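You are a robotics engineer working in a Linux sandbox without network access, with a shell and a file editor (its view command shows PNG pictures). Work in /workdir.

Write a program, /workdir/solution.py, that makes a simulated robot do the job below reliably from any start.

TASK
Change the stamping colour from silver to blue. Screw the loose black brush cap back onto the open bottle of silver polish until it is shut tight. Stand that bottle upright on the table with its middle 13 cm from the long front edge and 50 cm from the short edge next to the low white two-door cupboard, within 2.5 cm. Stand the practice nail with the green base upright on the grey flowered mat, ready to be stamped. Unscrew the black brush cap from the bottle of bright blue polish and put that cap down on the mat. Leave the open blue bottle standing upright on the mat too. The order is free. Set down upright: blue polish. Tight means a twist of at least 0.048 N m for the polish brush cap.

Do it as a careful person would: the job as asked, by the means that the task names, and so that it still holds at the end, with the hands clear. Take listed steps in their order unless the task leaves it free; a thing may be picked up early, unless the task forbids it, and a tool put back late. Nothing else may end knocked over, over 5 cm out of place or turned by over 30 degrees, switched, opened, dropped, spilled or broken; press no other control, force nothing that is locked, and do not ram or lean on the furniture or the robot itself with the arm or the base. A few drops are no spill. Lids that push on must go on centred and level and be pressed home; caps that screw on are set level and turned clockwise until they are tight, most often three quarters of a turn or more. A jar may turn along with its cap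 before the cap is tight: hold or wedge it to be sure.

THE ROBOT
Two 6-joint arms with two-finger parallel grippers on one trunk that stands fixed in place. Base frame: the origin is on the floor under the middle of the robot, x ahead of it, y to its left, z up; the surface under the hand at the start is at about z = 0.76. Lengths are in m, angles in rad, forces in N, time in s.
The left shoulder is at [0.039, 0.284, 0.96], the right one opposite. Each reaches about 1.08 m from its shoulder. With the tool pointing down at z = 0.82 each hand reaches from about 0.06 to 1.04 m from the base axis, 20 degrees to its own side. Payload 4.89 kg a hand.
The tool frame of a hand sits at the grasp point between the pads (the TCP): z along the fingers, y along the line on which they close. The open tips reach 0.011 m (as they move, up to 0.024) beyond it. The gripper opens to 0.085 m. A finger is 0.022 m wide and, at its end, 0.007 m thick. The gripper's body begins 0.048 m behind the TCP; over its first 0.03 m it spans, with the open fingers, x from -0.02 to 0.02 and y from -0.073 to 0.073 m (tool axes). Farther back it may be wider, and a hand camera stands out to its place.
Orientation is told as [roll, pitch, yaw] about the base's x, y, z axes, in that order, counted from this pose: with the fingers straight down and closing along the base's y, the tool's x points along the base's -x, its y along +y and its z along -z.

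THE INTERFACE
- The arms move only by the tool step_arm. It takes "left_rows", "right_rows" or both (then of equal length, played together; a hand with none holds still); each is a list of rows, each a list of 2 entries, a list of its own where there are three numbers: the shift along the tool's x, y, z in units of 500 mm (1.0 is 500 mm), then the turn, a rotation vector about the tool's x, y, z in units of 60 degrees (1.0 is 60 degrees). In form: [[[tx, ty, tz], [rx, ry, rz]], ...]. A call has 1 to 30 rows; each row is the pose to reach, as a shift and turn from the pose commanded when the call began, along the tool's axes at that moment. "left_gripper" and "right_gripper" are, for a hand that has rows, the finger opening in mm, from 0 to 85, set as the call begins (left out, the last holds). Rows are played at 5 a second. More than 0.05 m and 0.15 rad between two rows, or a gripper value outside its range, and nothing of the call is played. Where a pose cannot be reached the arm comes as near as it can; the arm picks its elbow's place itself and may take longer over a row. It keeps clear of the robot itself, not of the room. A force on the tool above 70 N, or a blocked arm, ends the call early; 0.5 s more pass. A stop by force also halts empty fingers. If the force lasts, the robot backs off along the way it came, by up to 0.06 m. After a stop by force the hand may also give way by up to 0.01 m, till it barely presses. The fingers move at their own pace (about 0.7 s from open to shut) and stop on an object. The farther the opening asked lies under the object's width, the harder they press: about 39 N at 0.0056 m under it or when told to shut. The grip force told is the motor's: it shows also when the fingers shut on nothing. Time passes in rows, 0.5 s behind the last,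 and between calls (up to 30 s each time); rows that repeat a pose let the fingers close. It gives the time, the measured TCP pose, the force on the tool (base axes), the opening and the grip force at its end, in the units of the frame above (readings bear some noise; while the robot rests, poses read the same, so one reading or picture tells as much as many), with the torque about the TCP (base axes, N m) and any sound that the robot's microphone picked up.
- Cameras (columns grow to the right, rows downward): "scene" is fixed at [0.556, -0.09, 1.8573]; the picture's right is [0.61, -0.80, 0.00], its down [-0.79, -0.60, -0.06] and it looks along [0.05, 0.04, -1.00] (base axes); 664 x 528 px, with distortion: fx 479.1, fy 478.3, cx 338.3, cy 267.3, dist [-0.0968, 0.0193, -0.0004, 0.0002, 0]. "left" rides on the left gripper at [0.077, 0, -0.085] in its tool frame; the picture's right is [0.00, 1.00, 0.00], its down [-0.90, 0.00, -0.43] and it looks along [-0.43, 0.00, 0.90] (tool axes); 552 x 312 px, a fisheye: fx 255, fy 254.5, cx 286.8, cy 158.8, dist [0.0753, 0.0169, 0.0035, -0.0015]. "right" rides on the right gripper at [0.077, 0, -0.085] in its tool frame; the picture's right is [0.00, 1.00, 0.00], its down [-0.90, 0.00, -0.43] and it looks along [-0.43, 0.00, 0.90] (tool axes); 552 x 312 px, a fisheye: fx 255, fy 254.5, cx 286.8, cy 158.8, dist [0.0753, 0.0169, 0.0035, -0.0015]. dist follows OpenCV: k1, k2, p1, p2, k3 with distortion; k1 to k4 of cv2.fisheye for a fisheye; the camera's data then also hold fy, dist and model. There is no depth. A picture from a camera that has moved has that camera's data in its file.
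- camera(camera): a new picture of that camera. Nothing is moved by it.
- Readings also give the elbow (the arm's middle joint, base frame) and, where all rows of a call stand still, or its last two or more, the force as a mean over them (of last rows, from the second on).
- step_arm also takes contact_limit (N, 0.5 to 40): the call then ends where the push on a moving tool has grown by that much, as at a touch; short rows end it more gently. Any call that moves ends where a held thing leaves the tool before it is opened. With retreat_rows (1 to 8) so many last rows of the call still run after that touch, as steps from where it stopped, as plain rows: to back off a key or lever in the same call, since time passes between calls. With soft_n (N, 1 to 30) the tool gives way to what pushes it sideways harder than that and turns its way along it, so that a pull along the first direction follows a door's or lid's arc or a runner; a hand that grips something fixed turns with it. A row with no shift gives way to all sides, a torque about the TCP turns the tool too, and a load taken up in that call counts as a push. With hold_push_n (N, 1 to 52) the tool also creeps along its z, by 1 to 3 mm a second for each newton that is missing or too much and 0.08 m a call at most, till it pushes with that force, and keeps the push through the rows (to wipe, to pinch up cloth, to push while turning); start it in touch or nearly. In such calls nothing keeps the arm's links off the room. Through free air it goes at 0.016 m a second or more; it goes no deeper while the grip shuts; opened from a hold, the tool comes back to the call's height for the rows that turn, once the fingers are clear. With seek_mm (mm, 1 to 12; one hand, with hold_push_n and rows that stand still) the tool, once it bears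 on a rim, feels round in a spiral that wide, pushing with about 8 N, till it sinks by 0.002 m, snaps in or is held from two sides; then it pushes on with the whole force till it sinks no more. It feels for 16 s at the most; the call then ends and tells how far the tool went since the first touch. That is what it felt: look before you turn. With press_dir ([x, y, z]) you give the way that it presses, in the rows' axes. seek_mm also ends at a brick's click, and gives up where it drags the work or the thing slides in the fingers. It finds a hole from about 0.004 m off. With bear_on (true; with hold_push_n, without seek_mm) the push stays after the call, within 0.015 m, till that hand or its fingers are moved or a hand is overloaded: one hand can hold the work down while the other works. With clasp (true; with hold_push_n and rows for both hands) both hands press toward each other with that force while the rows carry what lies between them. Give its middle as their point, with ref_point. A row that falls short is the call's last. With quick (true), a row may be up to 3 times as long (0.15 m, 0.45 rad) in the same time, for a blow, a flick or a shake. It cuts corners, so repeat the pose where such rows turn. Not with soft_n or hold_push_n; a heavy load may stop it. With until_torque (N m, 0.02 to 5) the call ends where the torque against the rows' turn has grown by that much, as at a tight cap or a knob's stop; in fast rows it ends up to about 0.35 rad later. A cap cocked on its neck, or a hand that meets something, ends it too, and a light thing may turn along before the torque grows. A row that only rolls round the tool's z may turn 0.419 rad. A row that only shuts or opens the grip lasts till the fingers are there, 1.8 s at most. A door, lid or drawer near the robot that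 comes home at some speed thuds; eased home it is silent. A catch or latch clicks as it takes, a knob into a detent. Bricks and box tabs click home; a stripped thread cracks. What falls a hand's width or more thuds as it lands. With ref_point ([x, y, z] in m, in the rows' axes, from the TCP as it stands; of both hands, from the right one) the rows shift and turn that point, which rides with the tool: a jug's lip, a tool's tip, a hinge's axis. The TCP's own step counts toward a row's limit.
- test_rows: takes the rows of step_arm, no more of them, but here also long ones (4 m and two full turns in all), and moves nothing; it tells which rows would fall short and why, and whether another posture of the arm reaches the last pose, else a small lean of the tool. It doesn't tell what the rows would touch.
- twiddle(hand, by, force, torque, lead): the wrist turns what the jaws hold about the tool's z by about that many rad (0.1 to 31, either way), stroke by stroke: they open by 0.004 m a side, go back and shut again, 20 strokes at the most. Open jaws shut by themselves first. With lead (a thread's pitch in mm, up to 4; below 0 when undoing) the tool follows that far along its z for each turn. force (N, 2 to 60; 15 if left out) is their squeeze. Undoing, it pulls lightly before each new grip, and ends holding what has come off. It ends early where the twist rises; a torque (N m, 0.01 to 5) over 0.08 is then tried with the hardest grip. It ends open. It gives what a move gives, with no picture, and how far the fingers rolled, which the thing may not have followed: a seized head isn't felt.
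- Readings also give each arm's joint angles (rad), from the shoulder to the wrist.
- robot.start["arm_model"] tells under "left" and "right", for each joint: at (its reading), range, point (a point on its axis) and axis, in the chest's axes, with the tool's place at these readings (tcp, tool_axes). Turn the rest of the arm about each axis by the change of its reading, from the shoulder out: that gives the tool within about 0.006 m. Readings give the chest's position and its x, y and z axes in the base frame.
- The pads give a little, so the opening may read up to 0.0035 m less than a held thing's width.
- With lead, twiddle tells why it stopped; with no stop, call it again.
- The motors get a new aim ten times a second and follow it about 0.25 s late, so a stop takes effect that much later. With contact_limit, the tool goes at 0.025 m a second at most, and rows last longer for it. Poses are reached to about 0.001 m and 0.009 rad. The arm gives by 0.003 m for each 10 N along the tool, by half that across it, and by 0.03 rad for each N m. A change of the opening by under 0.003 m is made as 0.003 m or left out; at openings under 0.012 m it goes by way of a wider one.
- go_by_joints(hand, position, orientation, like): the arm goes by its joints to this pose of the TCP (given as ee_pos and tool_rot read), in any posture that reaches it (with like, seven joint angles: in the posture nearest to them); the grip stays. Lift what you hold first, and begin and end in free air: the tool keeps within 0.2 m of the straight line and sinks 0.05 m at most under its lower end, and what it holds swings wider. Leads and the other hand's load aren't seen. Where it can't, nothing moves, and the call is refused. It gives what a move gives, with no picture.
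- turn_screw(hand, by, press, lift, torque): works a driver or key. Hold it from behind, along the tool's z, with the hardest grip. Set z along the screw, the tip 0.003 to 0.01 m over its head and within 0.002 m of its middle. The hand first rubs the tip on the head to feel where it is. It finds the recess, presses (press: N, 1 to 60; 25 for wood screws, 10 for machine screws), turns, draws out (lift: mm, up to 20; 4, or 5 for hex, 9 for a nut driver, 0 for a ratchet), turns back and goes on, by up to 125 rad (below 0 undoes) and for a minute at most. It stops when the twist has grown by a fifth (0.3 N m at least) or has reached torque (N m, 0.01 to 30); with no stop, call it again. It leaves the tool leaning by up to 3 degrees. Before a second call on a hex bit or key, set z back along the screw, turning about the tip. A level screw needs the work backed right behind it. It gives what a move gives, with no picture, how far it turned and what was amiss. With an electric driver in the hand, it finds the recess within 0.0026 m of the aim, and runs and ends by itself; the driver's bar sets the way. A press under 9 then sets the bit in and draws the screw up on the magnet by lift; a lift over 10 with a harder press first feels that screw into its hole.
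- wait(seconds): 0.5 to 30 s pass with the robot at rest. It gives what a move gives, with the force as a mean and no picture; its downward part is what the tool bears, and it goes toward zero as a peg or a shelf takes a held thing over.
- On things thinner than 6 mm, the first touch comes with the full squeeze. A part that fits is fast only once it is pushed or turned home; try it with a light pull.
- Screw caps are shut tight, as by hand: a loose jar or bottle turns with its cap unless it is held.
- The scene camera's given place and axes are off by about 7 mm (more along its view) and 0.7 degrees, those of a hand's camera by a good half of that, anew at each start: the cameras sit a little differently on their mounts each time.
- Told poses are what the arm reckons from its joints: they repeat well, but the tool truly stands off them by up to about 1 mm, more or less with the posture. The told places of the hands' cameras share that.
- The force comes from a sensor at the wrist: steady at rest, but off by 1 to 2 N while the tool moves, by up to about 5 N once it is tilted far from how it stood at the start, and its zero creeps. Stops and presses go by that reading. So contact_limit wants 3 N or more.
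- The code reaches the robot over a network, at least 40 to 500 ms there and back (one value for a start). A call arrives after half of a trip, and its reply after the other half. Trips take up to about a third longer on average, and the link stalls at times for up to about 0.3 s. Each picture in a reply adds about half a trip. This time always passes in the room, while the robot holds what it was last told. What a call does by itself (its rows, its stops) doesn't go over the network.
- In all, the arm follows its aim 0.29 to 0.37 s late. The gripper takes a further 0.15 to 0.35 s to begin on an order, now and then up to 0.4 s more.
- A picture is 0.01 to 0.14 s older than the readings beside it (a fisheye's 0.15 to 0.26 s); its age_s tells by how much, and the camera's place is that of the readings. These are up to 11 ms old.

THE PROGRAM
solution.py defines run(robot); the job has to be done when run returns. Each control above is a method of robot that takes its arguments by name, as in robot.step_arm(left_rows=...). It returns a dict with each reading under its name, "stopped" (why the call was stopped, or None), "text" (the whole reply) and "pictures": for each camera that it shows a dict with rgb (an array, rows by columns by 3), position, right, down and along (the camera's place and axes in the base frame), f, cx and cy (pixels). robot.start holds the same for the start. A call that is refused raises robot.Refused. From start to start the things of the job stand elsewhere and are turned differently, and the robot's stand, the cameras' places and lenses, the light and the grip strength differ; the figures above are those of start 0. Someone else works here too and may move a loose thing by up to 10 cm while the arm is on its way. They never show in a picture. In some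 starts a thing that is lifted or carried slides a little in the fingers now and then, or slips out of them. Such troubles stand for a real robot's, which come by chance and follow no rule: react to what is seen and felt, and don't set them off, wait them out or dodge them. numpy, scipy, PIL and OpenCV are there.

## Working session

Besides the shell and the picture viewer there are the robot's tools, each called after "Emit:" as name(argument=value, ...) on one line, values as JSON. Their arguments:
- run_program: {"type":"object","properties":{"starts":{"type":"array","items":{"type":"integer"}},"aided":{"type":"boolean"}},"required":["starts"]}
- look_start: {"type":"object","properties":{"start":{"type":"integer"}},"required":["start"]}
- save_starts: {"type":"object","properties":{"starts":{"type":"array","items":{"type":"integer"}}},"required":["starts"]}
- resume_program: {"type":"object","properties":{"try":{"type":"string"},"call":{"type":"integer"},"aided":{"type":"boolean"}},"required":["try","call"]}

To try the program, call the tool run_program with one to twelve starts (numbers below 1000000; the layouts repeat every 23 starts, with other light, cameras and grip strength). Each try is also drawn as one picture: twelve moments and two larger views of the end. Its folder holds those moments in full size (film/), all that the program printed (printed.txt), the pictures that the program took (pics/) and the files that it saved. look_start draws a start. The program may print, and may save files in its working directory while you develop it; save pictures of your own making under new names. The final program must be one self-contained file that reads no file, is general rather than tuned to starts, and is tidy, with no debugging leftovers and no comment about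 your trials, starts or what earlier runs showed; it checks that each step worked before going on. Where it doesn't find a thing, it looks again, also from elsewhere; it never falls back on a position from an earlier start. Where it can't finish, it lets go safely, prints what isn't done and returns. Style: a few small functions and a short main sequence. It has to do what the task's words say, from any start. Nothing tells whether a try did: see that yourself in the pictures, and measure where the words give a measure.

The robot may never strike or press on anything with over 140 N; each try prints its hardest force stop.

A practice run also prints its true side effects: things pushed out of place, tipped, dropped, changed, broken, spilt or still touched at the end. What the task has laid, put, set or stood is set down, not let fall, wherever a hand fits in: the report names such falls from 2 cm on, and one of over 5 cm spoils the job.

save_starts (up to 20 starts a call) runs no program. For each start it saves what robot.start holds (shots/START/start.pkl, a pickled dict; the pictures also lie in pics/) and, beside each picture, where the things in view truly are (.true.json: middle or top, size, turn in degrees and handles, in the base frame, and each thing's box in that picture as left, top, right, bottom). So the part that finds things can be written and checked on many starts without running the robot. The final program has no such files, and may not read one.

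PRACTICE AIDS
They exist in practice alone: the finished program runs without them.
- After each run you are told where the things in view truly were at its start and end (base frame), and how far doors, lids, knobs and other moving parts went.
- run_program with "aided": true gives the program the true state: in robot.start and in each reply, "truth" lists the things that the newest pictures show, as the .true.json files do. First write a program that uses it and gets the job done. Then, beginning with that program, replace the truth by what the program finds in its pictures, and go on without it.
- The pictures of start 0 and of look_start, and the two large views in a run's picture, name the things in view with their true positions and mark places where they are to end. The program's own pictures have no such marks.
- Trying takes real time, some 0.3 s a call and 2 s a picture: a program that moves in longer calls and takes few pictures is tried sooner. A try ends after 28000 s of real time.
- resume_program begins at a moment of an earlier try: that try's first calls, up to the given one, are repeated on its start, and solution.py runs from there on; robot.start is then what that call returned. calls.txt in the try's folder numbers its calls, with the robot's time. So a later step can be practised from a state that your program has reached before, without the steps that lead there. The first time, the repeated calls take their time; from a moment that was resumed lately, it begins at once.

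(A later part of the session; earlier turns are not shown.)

```bash
cd /workdir && wc -l dev/main.py && sed -n 1,480p dev/main.py
```

```text
954 dev/main.py
"""Changes the stamping colour from silver to blue.

The hand cameras survey the table and are calibrated on the mat's pattern. Things are found
by matching their outlines. One hand holds a bottle from the side while the other works on
its cap. Every step checks its result and is taken up again when it has not worked.
"""
import warnings
from collections import namedtuple
from contextlib import suppress
from dataclasses import dataclass

import cv2
import numpy as np
from numpy.linalg import norm
from scipy.optimize import least_squares
from scipy.spatial.transform import Rotation

UP = np.array([0.0, 0.0, 1.0])
TABLE = 0.76
MAT = TABLE + 0.001
CLEAR = TABLE + 0.12            # from this height on a hand passes over the things of the job
FROM_FRONT, FROM_SIDE = 0.13, 0.50
FINGER_ROW = 190                # the fingers reach into a hand's picture below this row

MOUTH = 0.047                   # heights over a bottle's foot: its mouth, and the cap's middle
CAP_SEATED, CAP_SHUT = 0.0555, 0.0515
BRUSH_TIP = 0.043               # from the cap's middle
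CAP_LYING = TABLE + 0.0095
CAP_IN_HAND = np.array([-0.002, 0.0, 0.0215])
CAP_SLANT = 60                  # degrees between the fingers and a cap gripped from the side
TIGHT = 0.09                    # N m

STILL = [[0, 0, 0], [0, 0, 0]]  # a row without motion

Grip = namedtuple('Grip', 'wide shut least most')       # openings asked and widths felt, in mm
BOTTLE_GRIP = Grip(52, 23.5, 24.7, 31)
NAIL_GRIP = Grip(40, 7, 8.5, 25)
CAP_GRIP = Grip(30, 11, 13, 18)


class Setback(Exception):
    """A step has not worked and has to be taken up again."""


# ---------------------------------------------------------------------------- geometry

def rot(vector):
    return Rotation.from_rotvec(vector).as_matrix()


def unit(vector):
    return vector / (norm(vector, axis=-1, keepdims=True) + 1e-12)


def heading(degrees):
    angle = np.radians(degrees)
    return np.stack([np.cos(angle), np.sin(angle), 0 * angle], -1)


def azimuth(vector):
    return np.degrees(np.arctan2(vector[1], vector[0]))


def at_height(point, z):
    return np.array([point[0], point[1], z])


def apart(a, b):
    return norm(a[..., :2] - b[..., :2], axis=-1)


def tool(yaw, tilt=0, roll=0):
    """Tool axes. A tilt below zero swings the fingers from straight down toward the yaw."""
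    yaw, tilt, roll = np.radians([yaw, tilt, roll])
    return rot(yaw * UP) @ np.diag([-1, 1, -1]) @ rot([0, tilt, 0]) @ rot(-roll * UP)


def yaw_of(axes):
    return azimuth(np.cross(axes[:, 1], UP))


def plane(low, high, z, step):
    x, y = np.meshgrid(*(np.arange(low[i], high[i], step) for i in (0, 1)), indexing='ij')
    return np.dstack([x, y, np.full_like(x, z)])


# ---------------------------------------------------------------------------- pictures

def disc(size):
    return cv2.getStructuringElement(cv2.MORPH_ELLIPSE, (size, size))


def blur(image, sigma):
    """Gaussian blur that leaves out unseen (NaN) pixels."""
    seen = np.isfinite(image)
    total = cv2.GaussianBlur(np.where(seen, image, 0), (0, 0), sigma)
    return np.where(seen, total / cv2.GaussianBlur(np.float32(seen), (0, 0), sigma), np.nan)


class View:
    """A hand's picture, as cues that do not depend on exposure and colour cast."""

    def __init__(self, arm, picture, rows):
        self.arm, self.lens = arm, picture
        self.axes = np.array([picture[key] for key in ('right', 'down', 'along')]).T
        log = np.log(cv2.GaussianBlur(np.float32(picture['rgb']), (0, 0), 0.7) + 12)
        light = log.mean(2)
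        tint = log - light[..., None]
        table = np.ptp(tint, axis=2) < 0.2
        table &= light >= np.percentile(light[table], 70)
        red, green, blue = np.moveaxis(tint - np.median(tint[table], axis=0), 2, 0)
        dark = np.median(light[table]) - light
        cues = {'dark': dark, 'black': cv2.morphologyEx(dark, cv2.MORPH_CLOSE, disc(7)),
                'blue': blue - np.maximum(red, green), 'green': green - np.maximum(red, blue),
                'cool': blue - red}
        self.cues = {name: cue[:rows] for name, cue in cues.items()}

    def place(self, mount=None):
        """The camera's position and axes, corrected for how it sits on its mount."""
        mount = self.arm.mount if mount is None else mount
        return self.lens['position'] + self.axes @ mount[:3], self.axes @ rot(mount[3:])

    def pixels(self, points):
        position, axes = self.place()
        x, y, z = np.moveaxis(np.float32(points - position) @ np.float32(axes), -1, 0)
        radius = np.hypot(x, y) + 1e-9
        angle = np.arctan2(radius, z)
        scale = angle / radius * np.polyval(np.float32([*self.lens['dist'][::-1], 1]), angle ** 2)
        return (np.float32(self.lens['cx'] + self.lens['f'] * x * scale),
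                np.float32(self.lens['cy'] + self.lens['fy'] * y * scale))

    def sample(self, cue, points):
        """The cue at a 2-D array of points in the room; NaN where they are out of sight."""
        return cv2.remap(self.cues[cue], *self.pixels(points), cv2.INTER_LINEAR, borderValue=np.nan)


def mosaic(views, cue, grid):
    return np.nanmedian([view.sample(cue, grid) for view in views], axis=0)


def shared_points(views, grid):
    """Points of the mat's pattern seen in two views, as rays in each camera's own axes."""
    def pattern(view):
        dark = view.sample('dark', grid)
        detail = blur(dark, 1.2) - blur(dark, 6)
        detail = np.nan_to_num(detail / np.sqrt(blur(detail ** 2, 10) + 0.001))
        seen = cv2.erode(np.uint8(np.isfinite(dark)), np.ones((31, 31)), borderValue=0)
        return view, np.uint8(np.clip(128 + 50 * detail, 0, 255)), seen

    def rays(view, pixels):
        position, axes = view.place()
        points = grid[0, 0] + (grid[1, 1] - grid[0, 0]) * np.c_[pixels[:, 0, ::-1], np.zeros(len(pixels))]
        return view, (points - position) @ axes

    patterns = [pattern(view) for view in views]
    for index, (view, image, seen) in enumerate(patterns):
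        for other, other_image, other_seen in patterns[:index]:
            here = cv2.goodFeaturesToTrack(image, 60, 0.1, 14, mask=seen & other_seen, blockSize=9)
            if here is None:
                continue
            there, found, error = cv2.calcOpticalFlowPyrLK(image, other_image, here, None,
                                                           winSize=(25, 25), maxLevel=2)
            good = (found[:, 0] > 0) & (error[:, 0] < 16)
            if good.sum() >= 8:
                yield rays(view, here[good]), rays(other, there[good])


def calibrate(views, arms, mat):
    """Sets the cameras' mounts so that all views agree on where the mat's pattern lies."""
    pairs = list(shared_points(views, plane(mat.min(0), mat.max(0), MAT, 0.001)))
    if len(pairs) < 6:
        raise Setback("too little of the mat's pattern is seen")
    usual = np.tile([0.003] * 3 + [0.006] * 3, 2)

    def on_mat(view, rays, mounts):
        position, axes = view.place(mounts.reshape(2, 6)[arms.index(view.arm)])
        rays = rays @ axes.T
        return position[:2] + rays[:, :2] * (MAT - position[2]) / rays[:, 2:]

    def misfit(mounts):
        gaps = [(on_mat(*a, mounts) - on_mat(*b, mounts)).ravel() / 0.0005 for a, b in pairs]
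        return np.concatenate(gaps + [mounts / usual])

    mounts = np.zeros(12)
    for loss in ('soft_l1', 'cauchy'):
        mounts = least_squares(misfit, mounts, x_scale=usual, loss=loss).x
    arms[0].mount, arms[1].mount = mounts.reshape(2, 6)


# ---------------------------------------------------------------------------- the table

def find_mat(views):
    """The four corners of the mat, whose grey is cooler than the table's."""
    grid = plane((0.4, -0.7), (1.25, 0.7), MAT, 0.003)
    mask = np.uint8(blur(mosaic(views, 'cool', grid), 1.5) > 0.045)
    cv2.drawContours(mask, cv2.findContours(mask, cv2.RETR_EXTERNAL, cv2.CHAIN_APPROX_SIMPLE)[0], -1, 1, -1)
    mask = cv2.morphologyEx(mask, cv2.MORPH_OPEN, disc(21))
    patches = cv2.findContours(mask, cv2.RETR_EXTERNAL, cv2.CHAIN_APPROX_SIMPLE)[0]
    patch = max(patches, key=cv2.contourArea, default=None)
    if patch is None or not 0.06 < cv2.contourArea(patch) * 0.003 ** 2 < 0.16:
        raise Setback('the mat is not seen')
    return grid[0, 0, :2] + 0.003 * cv2.boxPoints(cv2.minAreaRect(patch))[:, ::-1]


def find_corner(views, mat):
    """The table's front corner by the cupboard, and the directions inward and along the front.

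    The edges are where the grey top gives way to the wooden floor.
    """
    def floor(points):
        return np.nanmin([view.sample('cool', points) for view in views], axis=0) < -0.22

    grid = plane((0.25, mat[:, 1].min()), (mat[:, 0].min(), mat[:, 1].max() + 0.1), TABLE, 0.002)
    wood = cv2.morphologyEx(np.uint8(floor(grid)), cv2.MORPH_OPEN, np.ones((7, 35)))
    front = grid[len(grid) - 1 - wood[::-1].argmax(0), np.arange(grid.shape[1])]
    steps = front[100:] - front[:-100]
    slope = np.median(steps[:, 0] / steps[:, 1])
    inward, along = unit(np.array([[1, -slope, 0], [slope, 1, 0]]))
    depth = np.median(front @ inward)
    strip = plane((depth + 0.01, front[-1] @ along), (depth + 0.04, 1.1), TABLE, 0.002) @ [inward, along, UP]
    beyond = cv2.erode(np.uint8(floor(strip).mean(0) > 0.6), np.ones(9), anchor=(0, 0)).ravel()
    if np.median(abs(front @ inward - depth)) > 0.004 or not beyond.any():
        raise Setback("the table's edges are not seen")
    return strip[0, beyond.argmax()] - 0.01 * inward, inward, along


def find_clutter(views, grid, mat):
    """Marks what stands on the table, where the views disagree, and what lies flat on the mat."""
    details = []
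    for view in views:
        dark = view.sample('dark', grid)
        seen = cv2.erode(np.uint8(np.isfinite(dark)), disc(9))
        details.append(np.where(seen, blur(dark, 1.5) - blur(dark, 6), np.nan))
    ground = np.nanmedian(details, axis=0)
    discord = np.nanmedian([blur(abs(detail - ground), 3) for detail in details], axis=0)
    standing = discord / (blur(abs(ground), 4) + 0.03) > 0.36
    black = mosaic(views, 'black', grid)
    on_mat = depth_inside(mat, grid) > 0.012
    flat = np.uint8(on_mat & (black < 0.6 * np.nanmedian(black[on_mat])))
    return (cv2.morphologyEx(np.uint8(standing), cv2.MORPH_OPEN, disc(3))
            | cv2.morphologyEx(flat, cv2.MORPH_OPEN, disc(13)))


def depth_inside(corners, points):
    """How far the points lie inside a rectangle."""
    middles = (corners + np.roll(corners, 1, axis=0)) / 2
    inward = unit(corners.mean(0) - middles)
    return ((points[..., None, :2] - middles) * inward).sum(-1).min(-1)


# ---------------------------------------------------------------------------- outlines
# A pose is a point and a direction: six numbers. A shape is a list of parts (weight, cue,
# contrast, marks) of a round thing. A mark (height, radius, outward along, outward across,
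# angle from the camera's side) is a place where the cue falls off toward the outside.

def ring(height, radius, angles=range(0, 360, 30), end=0):
    return [(height, radius, 0.8 * end, 1 - 0.2 * abs(end), np.radians(a)) for a in angles]


def sides(heights, radius):
    return [mark for height in heights for mark in ring(height, radius, (-90, 90))]


def weighted(weight, shape):
    return [(weight * own, *rest) for own, *rest in shape]


GLASS = [(0.7, 'dark', 0.08, ring(0.028, 0.014, range(0, 360, 24))),
         (0.3, 'cool', 0.04, ring(0.028, 0.0135, range(0, 360, 45)))]
OPENING = [(1, 'dark', 0.12, ring(MOUTH, 0.004))]
BLUE_BODY = [(1, 'blue', 0.25, ring(0.028, 0.013, range(-120, 121, 24)) + ring(0.004, 0.012, (-50, 0, 50))
              + sides((0.008, 0.015, 0.022), 0.0125))]
CAP_ON_TOP = [(1, 'black', 0.4, sides((0.05, 0.056, 0.062), 0.008) + ring(0.067, 0.0078, range(120, 241, 30), 1))]
COLOURED = [(1, 'cool', 0.6, ring(0.028, 0.0135, range(0, 360, 45)))]
SILVER_BODY = GLASS + weighted(-0.8, COLOURED)
SILVER_OPEN = weighted(0.6, GLASS) + weighted(0.4, OPENING) + weighted(-0.7, COLOURED + CAP_ON_TOP)
BLUE_SHUT = weighted(0.7, BLUE_BODY) + weighted(0.3, CAP_ON_TOP)
NAIL = [(1, 'green', 0.15, ring(0.0025, 0.0115, range(-135, 136, 18)) + sides((0.014, 0.018), 0.003))]
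CAP = [(1, 'black', 0.3, sides(np.linspace(-0.013, 0.013, 5), 0.008)
        + ring(-0.016, 0.0075, range(0, 360, 45), -1) + ring(0.016, 0.0075, range(0, 360, 45), 1))]
BRUSH = [(0.6, 'dark', 0.15, sides(np.linspace(0.021, 0.031, 6), 0.002)),
         (0.3, 'dark', 0.15, [(h, 0.0015, 0, 2, a) for h in (0.035, 0.038, 0.041) for a in (-np.pi / 2, np.pi / 2)]),
         (0.1, 'dark', 0.15, [(BRUSH_TIP, 0, 1.5, 0, 0)])]


def match_in(view, shape, poses, slack):
    """How well one view shows the shape at each pose, and the share of it that is in sight."""
    origin, axis = np.float32(poses[:, None, :3]), np.float32(unit(poses[:, None, 3:]))
    sight = np.float32(view.place()[0] - origin)
    side = unit(np.cross(axis, sight))
    front = np.cross(side, axis)
    gap = np.maximum(slack, 1.5 * norm(sight, axis=2, keepdims=True) / view.lens['f'])
    score, seen = 0, 0
    for weight, cue, contrast, marks in shape:
        height, radius, along, across, angle = np.float32(marks).T[..., None]
        radial = np.cos(angle) * front + np.sin(angle) * side
        point, outward = origin + height * axis + radius * radial, gap * (along * axis + across * radial)
        step = view.sample(cue, point - outward) - view.sample(cue, point + outward)
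        part = np.nan_to_num(step / (abs(step) + contrast)).mean(1)
        score += weight * (part if weight > 0 else np.maximum(part, 0))
        seen += np.isfinite(step).mean(1) / len(shape)
    return score, seen


def match(views, shape, poses, slack):
    total, count = np.zeros((2, len(poses)))
    for view in views:
        for batch in np.array_split(np.arange(len(poses)), len(poses) // 20000 + 1):
            batch = batch[np.isfinite(view.sample('dark', poses[batch, None, :3]))[:, 0]]
            if len(batch):
                score, seen = match_in(view, shape, poses[batch], slack)
                total[batch] += score
                count[batch] += seen
    return total / np.maximum(count, min(len(views), 2))


def refine(views, shape, pose, shifts, swings=()):
    """The score and the best pose within the given shifts of its point and swings of its axis."""
    freedom = np.array([[*shift, 0, 0, 0] for shift in shifts] + [[0, 0, 0, *swing] for swing in swings])
    draws = np.random.default_rng(0).uniform(-1, 1, (80 * len(freedom) ** 2, len(freedom))) @ freedom
    for scale in (1, 0.5, 0.25, 0.12):
        poses = pose + scale * draws
        scores = match(views, shape, poses, 0.002 * scale)
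        pose = poses[np.argsort(scores)[-5:]].mean(0)
    return scores.max(), np.r_[pose[:3], unit(pose[3:])]


@dataclass(eq=False)
class Thing:
    name: str
    shape: list
    grip: Grip
    lying: bool = False
    pose: np.ndarray = None
    leads: tuple = ()           # other places where the survey saw something like it

    @property
    def place(self):
        return self.pose[:3]

    def settle(self, views, pose):
        swings = [0.4 * np.cross(UP, pose[3:])] if self.lying else []
        return refine(views, self.shape, pose, 0.004 * np.eye(3)[:2], swings)

    def search(self, views, low, high):
        """The likeliest (score, pose) pairs within a stretch of the table, best first."""
        places = plane(low, high, CAP_LYING if self.lying else TABLE, 0.003).reshape(-1, 3)
        axes = heading(np.arange(0, 180, 30)) if self.lying else [UP]
        poses = np.vstack([np.c_[places, np.tile(axis, (len(places), 1))] for axis in axes])
        scores, found = match(views, self.shape, poses, 0.002), []
        for _ in range(5):
            pose = poses[scores.argmax()]
            scores[apart(poses, pose) < 0.02] = -1
            found.append(self.settle(views, pose))
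        return sorted(found, key=lambda pair: -pair[0])


SEEN = 0.33                     # the least outline score at which a thing counts as seen


def brush_score(views, middle, axis):
    """How much an even, thin stem stands out beyond that end of a lying cap."""
    stem = middle + np.linspace(0.02, 0.036, 17)[:, None] * axis
    scores = []
    for view in views:
        across = 0.0035 * unit(np.cross(axis, view.place()[0] - middle))
        left, centre, right = view.sample('dark', np.array([stem - across, stem, stem + across]))
        ridge = np.minimum(abs(centre - left), abs(centre - right))
        scores.append(np.nanmean(np.minimum(ridge, 0.2)) - 0.5 * np.nanstd(centre))
    return np.nanmean(scores)


def cap_on_neck(views, bottle):
    """The pose of a cap that sits on the bottle, level or cocked; None if there is none."""
    axes = unit(np.array([UP] + [UP + lean * side for lean in (0.2, 0.4) for side in heading(np.arange(0, 360, 30))]))
    pivot = bottle + (MOUTH - 0.003) * UP
    poses = np.vstack([np.c_[pivot + rise * axes, -axes] for rise in (0.008, 0.012, 0.016, 0.02)])
    pose = poses[match(views, CAP, poses, 0.002).argmax()]
    score, pose = refine(views, CAP, pose, 0.002 * np.eye(3), 0.1 * np.eye(3)[:2])
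    return pose if score > SEEN else None


def sits_level(cap):
    return -cap[5] > 0.985 and cap[2] < TABLE + CAP_SEATED + 0.004


def find_brush(view, guess, ahead):
    """The pose of the held cap, which can only slide and swing in the plane between the fingers."""
    poses = np.array([guess + np.r_[shift * ahead, swing * ahead]
                      for shift in np.arange(-0.008, 0.009, 0.002) for swing in np.arange(-0.4, 0.41, 0.04)])
    pose = poses[match([view], BRUSH, poses, 0.001).argmax()]
    score, pose = refine([view], BRUSH, pose, [0.002 * ahead, 0.006 * UP], [0.08 * ahead])
    if score < SEEN:
        raise Setback('the brush is not seen under the cap')
    return pose


# ---------------------------------------------------------------------------- the arms

class Arm:
    def __init__(self, robot, name, readings):
        self.robot, self.name, self.readings = robot, name, readings
        self.side = 1 if name == 'left' else -1
        self.base = np.array(robot.start['arm_model'][name]['point'][0])
        self.mount = np.zeros(6)
        self.held = None

    def read(self, key):
        return np.array(self.readings[f'{self.name}_{key}'])

    @property
    def position(self):
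        return self.read('ee_pos')

    @property
    def axes(self):
        return Rotation.from_euler('xyz', self.read('tool_rot')).as_matrix() @ tool(0)

    def rows(self, position, axes, step=0.04):
        shift = self.axes.T @ (position - self.position)
        turn = Rotation.from_matrix(self.axes.T @ axes).as_rotvec()
        count = min(30, 1 + int(max(norm(shift) / step, norm(turn) / 0.14)))
        return [[list(shift * part / 0.5), list(turn * part / (np.pi / 3))]
                for part in np.arange(1, count + 1) / count]

    def reaches(self, position, axes):
        reply = self.robot.test_rows(**{f'{self.name}_rows': self.rows(position, axes)})
        return 'every row is in reach' in reply['text']

    def play(self, rows, opening=None, **options):
        """Plays the rows and tells whether they were stopped."""
        if opening is not None:
            options[f'{self.name}_gripper'] = opening
        self.readings.update(self.robot.step_arm(**{f'{self.name}_rows': rows}, **options))
        if self.held:
            self.held.pose[:2] = (self.position + 0.015 * self.axes[:, 2])[:2]
            if not self.feels(self.held.grip):
                name, self.held = self.held.name, None
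                raise Setback(f'the {name} has slipped from the fingers')
        return bool(self.readings['stopped'])

    def go(self, position, axes=None, opening=None, step=0.04):
        axes = self.axes if axes is None else axes
        for _ in range(2):
            stopped = self.play(self.rows(position, axes, step), opening)
            if not stopped and norm(self.position - position) < 0.004:
                return
            if stopped:
                break
        raise Setback(f'the {self.name} hand did not get through')

    def feel(self, position, axes=None, limit=3, step=0.002):
        """Goes slowly, and tells whether a touch has stopped it."""
        return self.play(self.rows(position, self.axes if axes is None else axes, step), contact_limit=limit)

    def rise(self, height=CLEAR):
        if self.position[2] < height - 0.005:
            self.go(at_height(self.position, height))

    def travel(self, position, axes, opening=None, height=CLEAR):
        """Goes up, across and down, turning the way that keeps the wrist off its stop."""
        self.rise(height)
        above = at_height(position, max(position[2], height))
        if abs(yaw_of(axes) - yaw_of(self.axes)) > 150:
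            self.go((self.position + above) / 2, tool(0))
        self.go(above, axes, opening)
        if position[2] < height:
            self.go(position, axes)

    def park(self):
        spot = np.array([0.48, 0.42 * self.side, 1.0])
        if norm(self.position - spot) > 0.01:
            self.travel(spot, tool(0))

    def feels(self, grip):
        return self.read('grasp_force') > 5 and grip.least < 1000 * self.read('width') < grip.most

    def open(self, opening):
        self.held = None
        self.play([STILL], opening)
```

```bash
cd /workdir && sed -n 480,1100p dev/main.py
```

```text
        self.play([STILL], opening)

    def shut(self, grip):
        self.open(grip.shut)
        if not self.feels(grip):
            self.open(grip.wide)
            raise Setback('the fingers did not get hold of it')

    def lean_for(self, point):
        """The outward tilt that brings a far point into reach."""
        return -np.clip(170 * (apart(point, self.base) - 0.85), 0, 30)

    def look(self, rows=FINGER_ROW):
        return View(self, self.robot.camera(camera=self.name)['pictures'][self.name], rows)

    def look_at(self, point, roll=0, distance=0.14):
        tilt = self.lean_for(point) if distance < 0.18 else -25     # stays under the lamp
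        axes = tool(azimuth(point - self.base), tilt, roll)
        self.travel(at_height(point, TABLE) - distance * axes[:, 2], axes)
        return self.look()


# ---------------------------------------------------------------------------- the job

class Job:
    def __init__(self, robot):
        readings = dict(robot.start)
        self.arms = self.left, self.right = Arm(robot, 'left', readings), Arm(robot, 'right', readings)
        self.holder = None      # the arm that holds a bottle fast on the table
        self.silver = Thing('silver bottle', SILVER_OPEN, BOTTLE_GRIP)
        self.blue = Thing('blue bottle', BLUE_SHUT, BOTTLE_GRIP)
        self.nail = Thing('green nail', NAIL, NAIL_GRIP)
        self.cap = Thing('loose cap', CAP, CAP_GRIP, lying=True)
        self.things = [self.silver, self.blue, self.nail, self.cap]
        self.views = []

    def other(self, arm):
        return self.right if arm is self.left else self.left

    def use(self, arm):
        self.other(arm).park()
        return arm

    def nearest_arm(self, *points):
        return self.use(min(self.arms, key=lambda arm: max(apart(point, arm.base) for point in points)))

    # ------------------------------------------------------------------------ looking

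    def survey(self):
        """Finds the mat, the table's corner, the clutter and the things of the job."""
        shift = 0.003 * len(self.views)
        for arm in self.arms:
            stations = [(0.5, 0.14, 0), (0.6, 0.2, 0), (0.68, 0.1, -5), (0.74, 0.22, -15), (0.8, 0.1, -22)]
            for x, y, tilt in [(0.5, 0.6, 0)] * (arm is self.left) + stations:
                self.use(arm).travel(np.array([x, (y + shift) * arm.side, 1.0]), tool(0, tilt))
                self.views.append(arm.look())
        self.mat = find_mat(self.views)
        middle = at_height(self.mat.mean(0), TABLE)
        for arm in self.arms[::-1]:
            point = middle + [-0.05, 0.06 * arm.side, 0]
            self.views += [self.use(arm).look_at(point, roll, distance)
                           for roll, distance in ((-80, 0.15), (0, 0.12), (80, 0.15))]
        calibrate(self.views, self.arms, self.mat)
        self.mat = find_mat(self.views)
        self.corner, self.inward, self.along = find_corner(self.views, self.mat)
        self.area = np.array([self.corner[0], middle[1] - 0.42]), middle[:2] + [0.16, 0.45]
        self.grid = plane(*self.area, TABLE, 0.002)
        clutter = find_clutter(self.views, self.grid, self.mat)
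        for thing in self.things:
            found = thing.search(self.views, *self.area_of(thing))
            thing.pose, thing.leads = found[0][1], [pose[:3] for score, pose in found[1:3] if score > 0.8 * SEEN]
            if found[0][0] > SEEN and not thing.lying:
                clutter[apart(self.grid, thing.pose) < 0.05] = 0
        self.free = 0.002 * cv2.distanceTransform(1 - clutter, cv2.DIST_L2, 5)

    def area_of(self, thing):
        """Where to look for a thing: the bottles in use stand in front of the other ones."""
        low, high = self.area
        if thing.grip is BOTTLE_GRIP:
            return low, np.array([self.mat[:, 0].min() + 0.02, high[1]])
        return (np.array([low[0], self.mat[:, 1].min()]), high) if thing.lying else (low, high)

    def guesses(self, thing):
        """Where to look closely: the last known place, then what ever wider looks suggest."""
        last, leads, thing.leads = thing.place.copy(), thing.leads, ()
        yield last
        arm = self.nearest_arm(last)
        views = [arm.look_at(last, roll, 0.22) for roll in (-80, 0, 80)]
        yield from (pose[:3] for score, pose in thing.search(views, last - 0.14, last + 0.14)[:2] if score > 0.8 * SEEN)
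        yield from leads
        low, high = self.area_of(thing)
        views = []
        for arm in self.arms[::-1]:
            for x in np.linspace(low[0] + 0.08, min(high[0] - 0.08, 0.95), 3):
                point = np.array([x, self.mat[:, 1].mean() + 0.15 * arm.side, TABLE])
                views += [self.use(arm).look_at(point, roll, 0.22) for roll in (-40, 40)]
        yield from (pose[:3] for _, pose in thing.search(views, low, high)[:3])

    def locate(self, thing):
        """Finds the thing afresh, and gives the close views in which it was seen."""
        for guess in self.guesses(thing):
            arm = self.nearest_arm(guess)
            views = [arm.look_at(guess, roll) for roll in ((-70, 0, 70) if thing.lying else (-55, 55))]
            score, pose = thing.search(views, guess - 0.03, guess + 0.03)[0]
            if score > SEEN:
                if thing.lying:
                    pose[3:] = max(pose[3:], -pose[3:], key=lambda axis: brush_score(views, pose[:3], axis))
                thing.pose, thing.leads = pose, ()
                return views
        raise Setback(f'the {thing.name} is not found')

    def confirm(self, arm, thing):
        """Checks with one more picture that the thing is where it is thought to be."""
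        score, pose = thing.settle([arm.look()], thing.pose)
        if score < 0.8 * SEEN or apart(pose, thing.pose) > 0.005:
            raise Setback(f'the {thing.name} is not where it was expected')

    # ------------------------------------------------------------------------ planning

    def room(self, points, but):
        """The distance from the points to the nearest thing other than the given one."""
        cells = np.int32((points[..., :2] - self.grid[0, 0, :2]) / 0.002)
        cells = np.clip(cells, 0, np.array(self.free.shape) - 1)
        distances = [self.free[cells[..., 0], cells[..., 1]]]
        for thing in self.things:
            if thing is not but and thing.pose is not None:
                middle = thing.place + 0.012 * thing.pose[3:]
                distances.append(apart(points, middle) - (0.03 if thing.lying else 0.016))
        return np.min(distances, axis=0)

    def roomiest(self, spots, near, thing, needs):
        """The spot closest to `near` among those with room, given as (offset, radius) pairs."""
        lack = sum(np.maximum(radius - self.room(spots + offset, thing), 0) for offset, radius in needs)
        return spots[np.argmin(lack + 0.04 * apart(spots, near))]

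    def mat_spot(self, arm, thing, near, needs, reach):
        spots = plane(self.mat.min(0), self.mat.max(0), MAT, 0.005).reshape(-1, 3)
        spots = spots[(depth_inside(self.mat, spots) > 0.045) & (apart(spots, arm.base) < reach)]
        return self.roomiest(spots, near, thing, needs)

    def work_spot(self, bottle, holder):
        """A place near the front edge where both hands can get at a bottle."""
        nearest = max(self.corner[0] + 0.08, 0.52)
        spots = plane((nearest, -0.1), (max(nearest + 0.02, 0.62), 0.1), TABLE, 0.005).reshape(-1, 3)
        needs = [(length * heading(70 * holder.side), 0.075) for length in (0, 0.07, 0.14, 0.21)]
        needs.append((0.06 * heading(-28 * holder.side), 0.06))
        return self.roomiest(spots, np.array([max(nearest + 0.01, 0.56), -0.02 * holder.side]), bottle, needs)

    def finger_axes(self, arm, thing, place, tilt):
        """Tool axes that keep the open fingers away from the thing's neighbours."""
        ahead = azimuth(place - arm.base)

        def merit(turn):
            fingers = place + np.outer([-0.045, -0.025, 0.025, 0.045], heading(ahead + turn + 90))
            return min(self.room(fingers, thing).min(), 0.035) - 0.00005 * abs(turn)

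        widest = 30 if tilt else 90
        return tool(ahead + max(range(-widest, widest + 1, 15), key=merit), tilt)

    # ------------------------------------------------------------------------ carrying

    def take(self, arm, thing, position, axes):
        arm.travel(position + 0.07 * UP, axes, thing.grip.wide)
        self.confirm(arm, thing)
        if arm.feel(position, axes, limit=4, step=0.003):
            if arm.position[2] > position[2] + 0.003:
                raise Setback('the fingers met something on their way down')
            arm.go(arm.position + 0.001 * UP, axes)
        arm.shut(thing.grip)
        arm.held = thing

    def set_down(self, arm, position, axes):
        arm.go(position + 0.025 * UP, axes, step=0.02)
        arm.feel(position - 0.004 * UP, axes, step=0.0015)
        arm.open(arm.held.grip.wide)
        arm.go(position + 0.075 * UP, axes)

    def stand(self, thing, choose_goal, yaw=None):
        """Stands an upright thing at a goal that is chosen once the thing has been found."""
        self.locate(thing)
        start, goal = thing.place.copy(), choose_goal()
        if apart(start, goal) < 0.008:
            return
        arm = self.nearest_arm(start, goal)
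        tilt = arm.lean_for(start) if thing is self.nail else 0
        height, depth = (0.028, 0.009) if thing is self.nail else (0.032, 0)
        axes = self.finger_axes(arm, thing, start, tilt)
        self.take(arm, thing, start + height * UP - depth * axes[:, 2], axes)
        lift = 0.035 if self.room(np.linspace(start, goal, 40), thing).min() > 0.035 else 0.085
        arm.go(arm.position + lift * UP, step=0.015)
        axes = self.finger_axes(arm, thing, goal, tilt) if yaw is None else tool(yaw)
        position = goal + height * UP - depth * axes[:, 2]
        arm.go(position + lift * UP, axes, step=0.025)
        self.set_down(arm, position, axes)
        self.locate(thing)
        if apart(thing.place, goal) > 0.012:
            raise Setback(f'the {thing.name} does not stand where it should')

    def picking_pose(self, yaw):
        axes = tool(yaw, CAP_SLANT - 90)
        return self.cap.place - axes @ CAP_IN_HAND, axes

    def pick_cap(self, arm):
        """Picks up the lying cap with its brush pointing away from the wrist, turning it if need be."""
        for _ in range(3):
            self.locate(self.cap)
            brush = azimuth(self.cap.pose[3:])
            if abs(brush) < 110 and self.use(arm).reaches(*self.picking_pose(brush)):
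                self.take(arm, self.cap, *self.picking_pose(brush))
                arm.go(arm.position + 0.035 * UP, step=0.015)
                return
            self.turn_cap(brush)
        raise Setback('the cap lies out of reach')

    def turn_cap(self, brush):
        """Lays the cap down nearer, with its brush pointing away from the robot."""
        backward = abs(brush) > 90
        position, axes = self.picking_pose(brush + 180 * backward)
        arm = self.nearest_arm(position - 0.25 * axes[:, 2])
        self.take(arm, self.cap, position, axes)
        self.lay_cap(arm, -130 * arm.side if backward else 0, on_mat=False, backward=backward)

    def lay_cap(self, arm, yaw, on_mat, backward=False):
        """Lays the held cap down flat on a free place."""
        axes, brush = tool(yaw, CAP_SLANT - 90), heading(yaw + 180 * backward)
        needs = [(0 * UP, 0.05), (0.03 * brush, 0.025), (-0.12 * heading(yaw), 0.05)]
        near = np.array([self.mat[:, 0].min(), self.mat[:, 1].mean() - 0.03])
        if on_mat:
            spot = self.mat_spot(arm, self.cap, near, needs, reach=1.0)
        else:
            spots = plane((self.corner[0] + 0.1, -0.3), (min(near[0] - 0.05, 0.7), 0.3), TABLE, 0.01)
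            spot = self.roomiest(spots.reshape(-1, 3), near, self.cap, needs + [(-0.12 * brush, 0.05)])
        position = at_height(spot, CAP_LYING) - axes @ CAP_IN_HAND
        arm.travel(position + 0.03 * UP, axes)
        self.set_down(arm, position, axes)

    # ------------------------------------------------------------------------ two hands at a bottle

    def bring(self, bottle, holder):
        self.stand(bottle, lambda: self.work_spot(bottle, holder), yaw=-20 * holder.side)

    def hold(self, bottle, holder):
        """Grips the bottle from the side, low down, and leaves it standing."""
        arm, axes = self.other(holder), tool(70 * holder.side, 68)
        arm.travel(at_height(bottle.place, CLEAR + 0.01) + 0.1 * heading(28 * arm.side), self.side_grip(arm))
        position = bottle.place + 0.019 * UP - 0.012 * axes[:, 2]
        holder.travel(position + 0.06 * heading(70 * holder.side) + 0.01 * UP, axes, 60)
        self.holder = holder
        self.confirm(holder, bottle)
        if holder.feel(position, axes, limit=5, step=0.005):
            raise Setback('the holding hand met something')
        holder.shut(bottle.grip)
        bottle.pose[:3] += axes[:, 1] * (axes[:, 1] @ (holder.position - bottle.place))

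    def let_go(self):
        holder, self.holder = self.holder, None
        if holder:
            holder.open(50)
            holder.go(holder.position + 0.07 * heading(70 * holder.side) + 0.015 * UP)
            holder.park()

    def side_grip(self, arm):
        return tool(28 * arm.side, CAP_SLANT)

    def look_at_neck(self, arm, bottle):
        """Takes the working hand aside and gives the pose of the cap on the held bottle."""
        axes = self.side_grip(arm)
        position = bottle.place + (CAP_SEATED + 0.01) * UP - axes @ CAP_IN_HAND - 0.05 * axes[:, 2]
        if arm.axes[2, 2] < -0.9:
            arm.travel(position, axes, height=TABLE + 0.14)
        else:
            arm.go(position, axes)
        cap = cap_on_neck([self.holder.look(rows=None), arm.look(rows=None)], bottle.place)
        if cap is None:
            raise Setback('no cap is seen on the bottle')
        return cap

    def find_mouth(self, bottle, views):
        """The held bottle's mouth: each camera tells where it lies across its line of sight."""
        mouth = bottle.place.copy()
        for view in views:
            across = unit(view.axes[:, 0] * [1, 1, 0])
            score, pose = refine([view], OPENING, np.r_[mouth, UP], [0.0015 * across, 0.002 * UP])
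            if score > 0.2:
                mouth[:2] = pose[:2]
        return mouth

    def aim_brush(self, arm, bottle):
        """Holds the cap upright with its brush over the mouth; gives the cap's middle."""
        above, axes = (MOUTH + 0.012 + BRUSH_TIP) * UP, self.side_grip(arm)
        middle, axis, mouth = CAP_IN_HAND, axes.T @ -UP, bottle.place
        for _ in range(4):
            arm.go(mouth + above - axes @ middle, axes)
            view, axes = self.holder.look(rows=None), arm.axes
            ahead = np.cross(UP, axes[:, 1])
            cap = find_brush(view, np.r_[arm.position + axes @ middle, axes @ axis], ahead)
            middle, axis = axes.T @ (cap[:3] - arm.position), axes.T @ cap[3:]
            mouth = self.find_mouth(bottle, [arm.look(rows=None), view])
            if apart(mouth, cap[:3] + BRUSH_TIP * cap[3:]) < 0.0008 and abs(cap[3:] @ ahead) < 0.04:
                break
            axes = rot(np.cross(cap[3:], -UP)) @ axes
        return cap[:3]

    def insert_cap(self, arm, bottle):
        """Lowers the brush into the bottle, seats the cap on the neck and lets go of it."""
        for nudge in (0, 0, 0.001, -0.001, 0.002, -0.002):
            middle = self.aim_brush(arm, bottle)
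            start, axes = arm.position + nudge * arm.axes[:, 1], arm.axes
            seated = start + (TABLE + CAP_SEATED - middle[2]) * UP
            if nudge:
                arm.go(start, axes)
            arm.feel(seated, axes, step=0.0015)
            for _ in range(3):
                if arm.position[2] > seated[2] + 0.012:
                    break
                arm.play([STILL] * 3, hold_push_n=8, seek_mm=3, press_dir=list(axes.T @ -UP))
                if arm.position[2] < seated[2] + 0.003:
                    arm.open(36)
                    return
                arm.go(seated + 0.009 * UP, axes)
                arm.feel(seated, axes, step=0.001)
            arm.go(start, axes, step=0.01)
        raise Setback('the cap does not go onto the neck')

    def pull_cap(self, arm, bottle):
        """Grips the cap that sits loose on the held bottle from the side and lifts it off."""
        cap, upright = self.look_at_neck(arm, bottle), self.side_grip(arm)
        across = upright[:, 1]
        axes = rot(across * np.clip(across @ np.cross(-UP, cap[3:]), -0.25, 0.25)) @ upright
        position = cap[:3] - across * (across @ (cap[:3] - bottle.place)) - axes @ CAP_IN_HAND
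        arm.go(position - 0.04 * axes[:, 2], axes, 44)
        arm.feel(position, axes, limit=5, step=0.004)
        arm.shut(CAP_GRIP)
        arm.held, self.cap.pose = self.cap, np.r_[at_height(bottle.place, CAP_LYING), heading(0)]
        lifted = bottle.place + (MOUTH + 0.012 + BRUSH_TIP) * UP - upright @ CAP_IN_HAND
        if arm.feel(lifted, upright, limit=8, step=0.003):
            arm.open(36)
            raise Setback('the cap does not come off')

    def stroke(self, arm, bottle, way, **options):
        """Grips the cap from above and gives it a quarter turn, anticlockwise for way = 1."""
        position = bottle.place + 0.076 * UP
        axes = tool(70 * self.holder.side - 45 * way)
        if apart(arm.position, position) > 0.01:
            arm.travel(position + 0.03 * UP, axes, 26, height=TABLE + 0.14)
            if arm.feel(position, axes, limit=4, step=0.004):
                raise Setback('the fingers met the cap from above')
        else:
            arm.go(position, axes)
        arm.shut(CAP_GRIP._replace(shut=12.5))
        rows = [[[0, 0, -way * 0.0007 * part / 0.5], [0, 0, -way * 1.5 * part]] for part in np.arange(1, 13) / 12]
        return arm.play(rows, **options)

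    def screw_on(self, arm, bottle):
        """Turns the cap clockwise until it resists in two strokes running."""
        resisted = 0
        for _ in range(16):
            resisted = resisted + 1 if self.stroke(arm, bottle, -1, until_torque=TIGHT) else 0
            arm.open(24)
            if resisted == 2:
                return
        raise Setback('the cap does not get tight')

    def unscrew(self, arm, bottle):
        """Turns the cap anticlockwise until it gives to a light pull."""
        for _ in range(16):
            self.stroke(arm, bottle, 1)
            position = arm.position
            fast = arm.feel(position + 0.004 * UP, limit=3.5, step=0.001)
            arm.go(position)
            arm.open(24)
            if not fast:
                return
        raise Setback('the cap does not come loose')

    def cap_seen_on(self, bottle):
        return cap_on_neck(self.locate(bottle), bottle.place)

    # ------------------------------------------------------------------------ the steps

    def shut_silver(self):
        arm, bottle = self.right, self.silver
        cap = self.cap_seen_on(bottle) if bottle.shape is SILVER_BODY else None
        if cap is None:
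            self.bring(bottle, self.left)
            self.pick_cap(arm)
        self.hold(bottle, self.left)
        bottle.shape = SILVER_BODY
        if cap is not None and not sits_level(cap):
            self.pull_cap(arm, bottle)
        if arm.held:
            self.insert_cap(arm, bottle)
        if not sits_level(self.look_at_neck(arm, bottle)):
            raise Setback('the cap does not sit level')
        self.screw_on(arm, bottle)
        if self.look_at_neck(arm, bottle)[2] > TABLE + CAP_SHUT + 0.002:
            self.unscrew(arm, bottle)
            raise Setback('the cap has jammed before it was down')
        self.let_go()
        self.cap.pose = None

    def place_silver(self):
        self.stand(self.silver, lambda: self.corner + FROM_FRONT * self.inward - FROM_SIDE * self.along)

    def open_blue(self):
        arm, bottle = self.left, self.blue
        if bottle.shape is BLUE_SHUT:
            self.bring(bottle, self.right)
            cap = np.r_[bottle.place + CAP_SHUT * UP, -UP]
        else:
            cap = self.cap_seen_on(bottle)
        if cap is None:
            self.pick_cap(arm)
        else:
            self.hold(bottle, self.right)
            bottle.shape = BLUE_BODY
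            if sits_level(cap):
                self.unscrew(arm, bottle)
            self.pull_cap(arm, bottle)
            self.let_go()
        self.lay_cap(arm, -20, on_mat=True)
        self.locate(self.cap)
        if depth_inside(self.mat, self.cap.place) < 0.02:
            raise Setback('the cap has rolled off the mat')

    def place_blue(self):
        near = self.mat.min(0)
        self.stand(self.blue, lambda: self.mat_spot(self.right, self.blue, near, [(0 * UP, 0.05)], reach=0.88))

    def place_nail(self):
        self.stand(self.nail, lambda: self.mat_spot(self.left, self.nail, self.nail.place, [(0 * UP, 0.05)], reach=0.9))

    def make_safe(self):
        """Sets down whatever is held and takes the hands away."""
        for arm in self.arms:
            with suppress(Setback):
                if arm is self.holder:
                    continue
                if arm.held not in (None, self.cap):
                    arm.feel(at_height(arm.position, TABLE + 0.025), step=0.003)
                if arm.held is not self.cap and arm.read('width') < 0.032:
                    arm.open(40)
                arm.rise(TABLE + 0.14)
        with suppress(Setback):
            self.let_go()
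        for arm in self.arms:
            with suppress(Setback):
                if arm.held:
                    self.lay_cap(arm, 0, on_mat=False)

    def attempt(self, step, tries=5):
        for _ in range(tries):
            try:
                step()
                return True
            except Setback as setback:
                print(f'{step.__name__}: {setback}')
                self.make_safe()
        return False


def run(robot):
    warnings.simplefilter('ignore', RuntimeWarning)
    job = Job(robot)
    steps = {job.shut_silver: 'screwing the cap onto the silver bottle',
             job.place_silver: 'standing the silver bottle in its place',
             job.open_blue: 'unscrewing the blue cap and laying it on the mat',
             job.place_blue: 'standing the blue bottle on the mat',
             job.place_nail: 'standing the green nail on the mat'}
    surveyed = job.attempt(job.survey, tries=2)
    undone = [words for step, words in steps.items() if not (surveyed and job.attempt(step))]
    for arm in job.arms:
        with suppress(Setback):
            arm.park()
    print('Not done: ' + '; '.join(undone) if undone else 'Done.')
```

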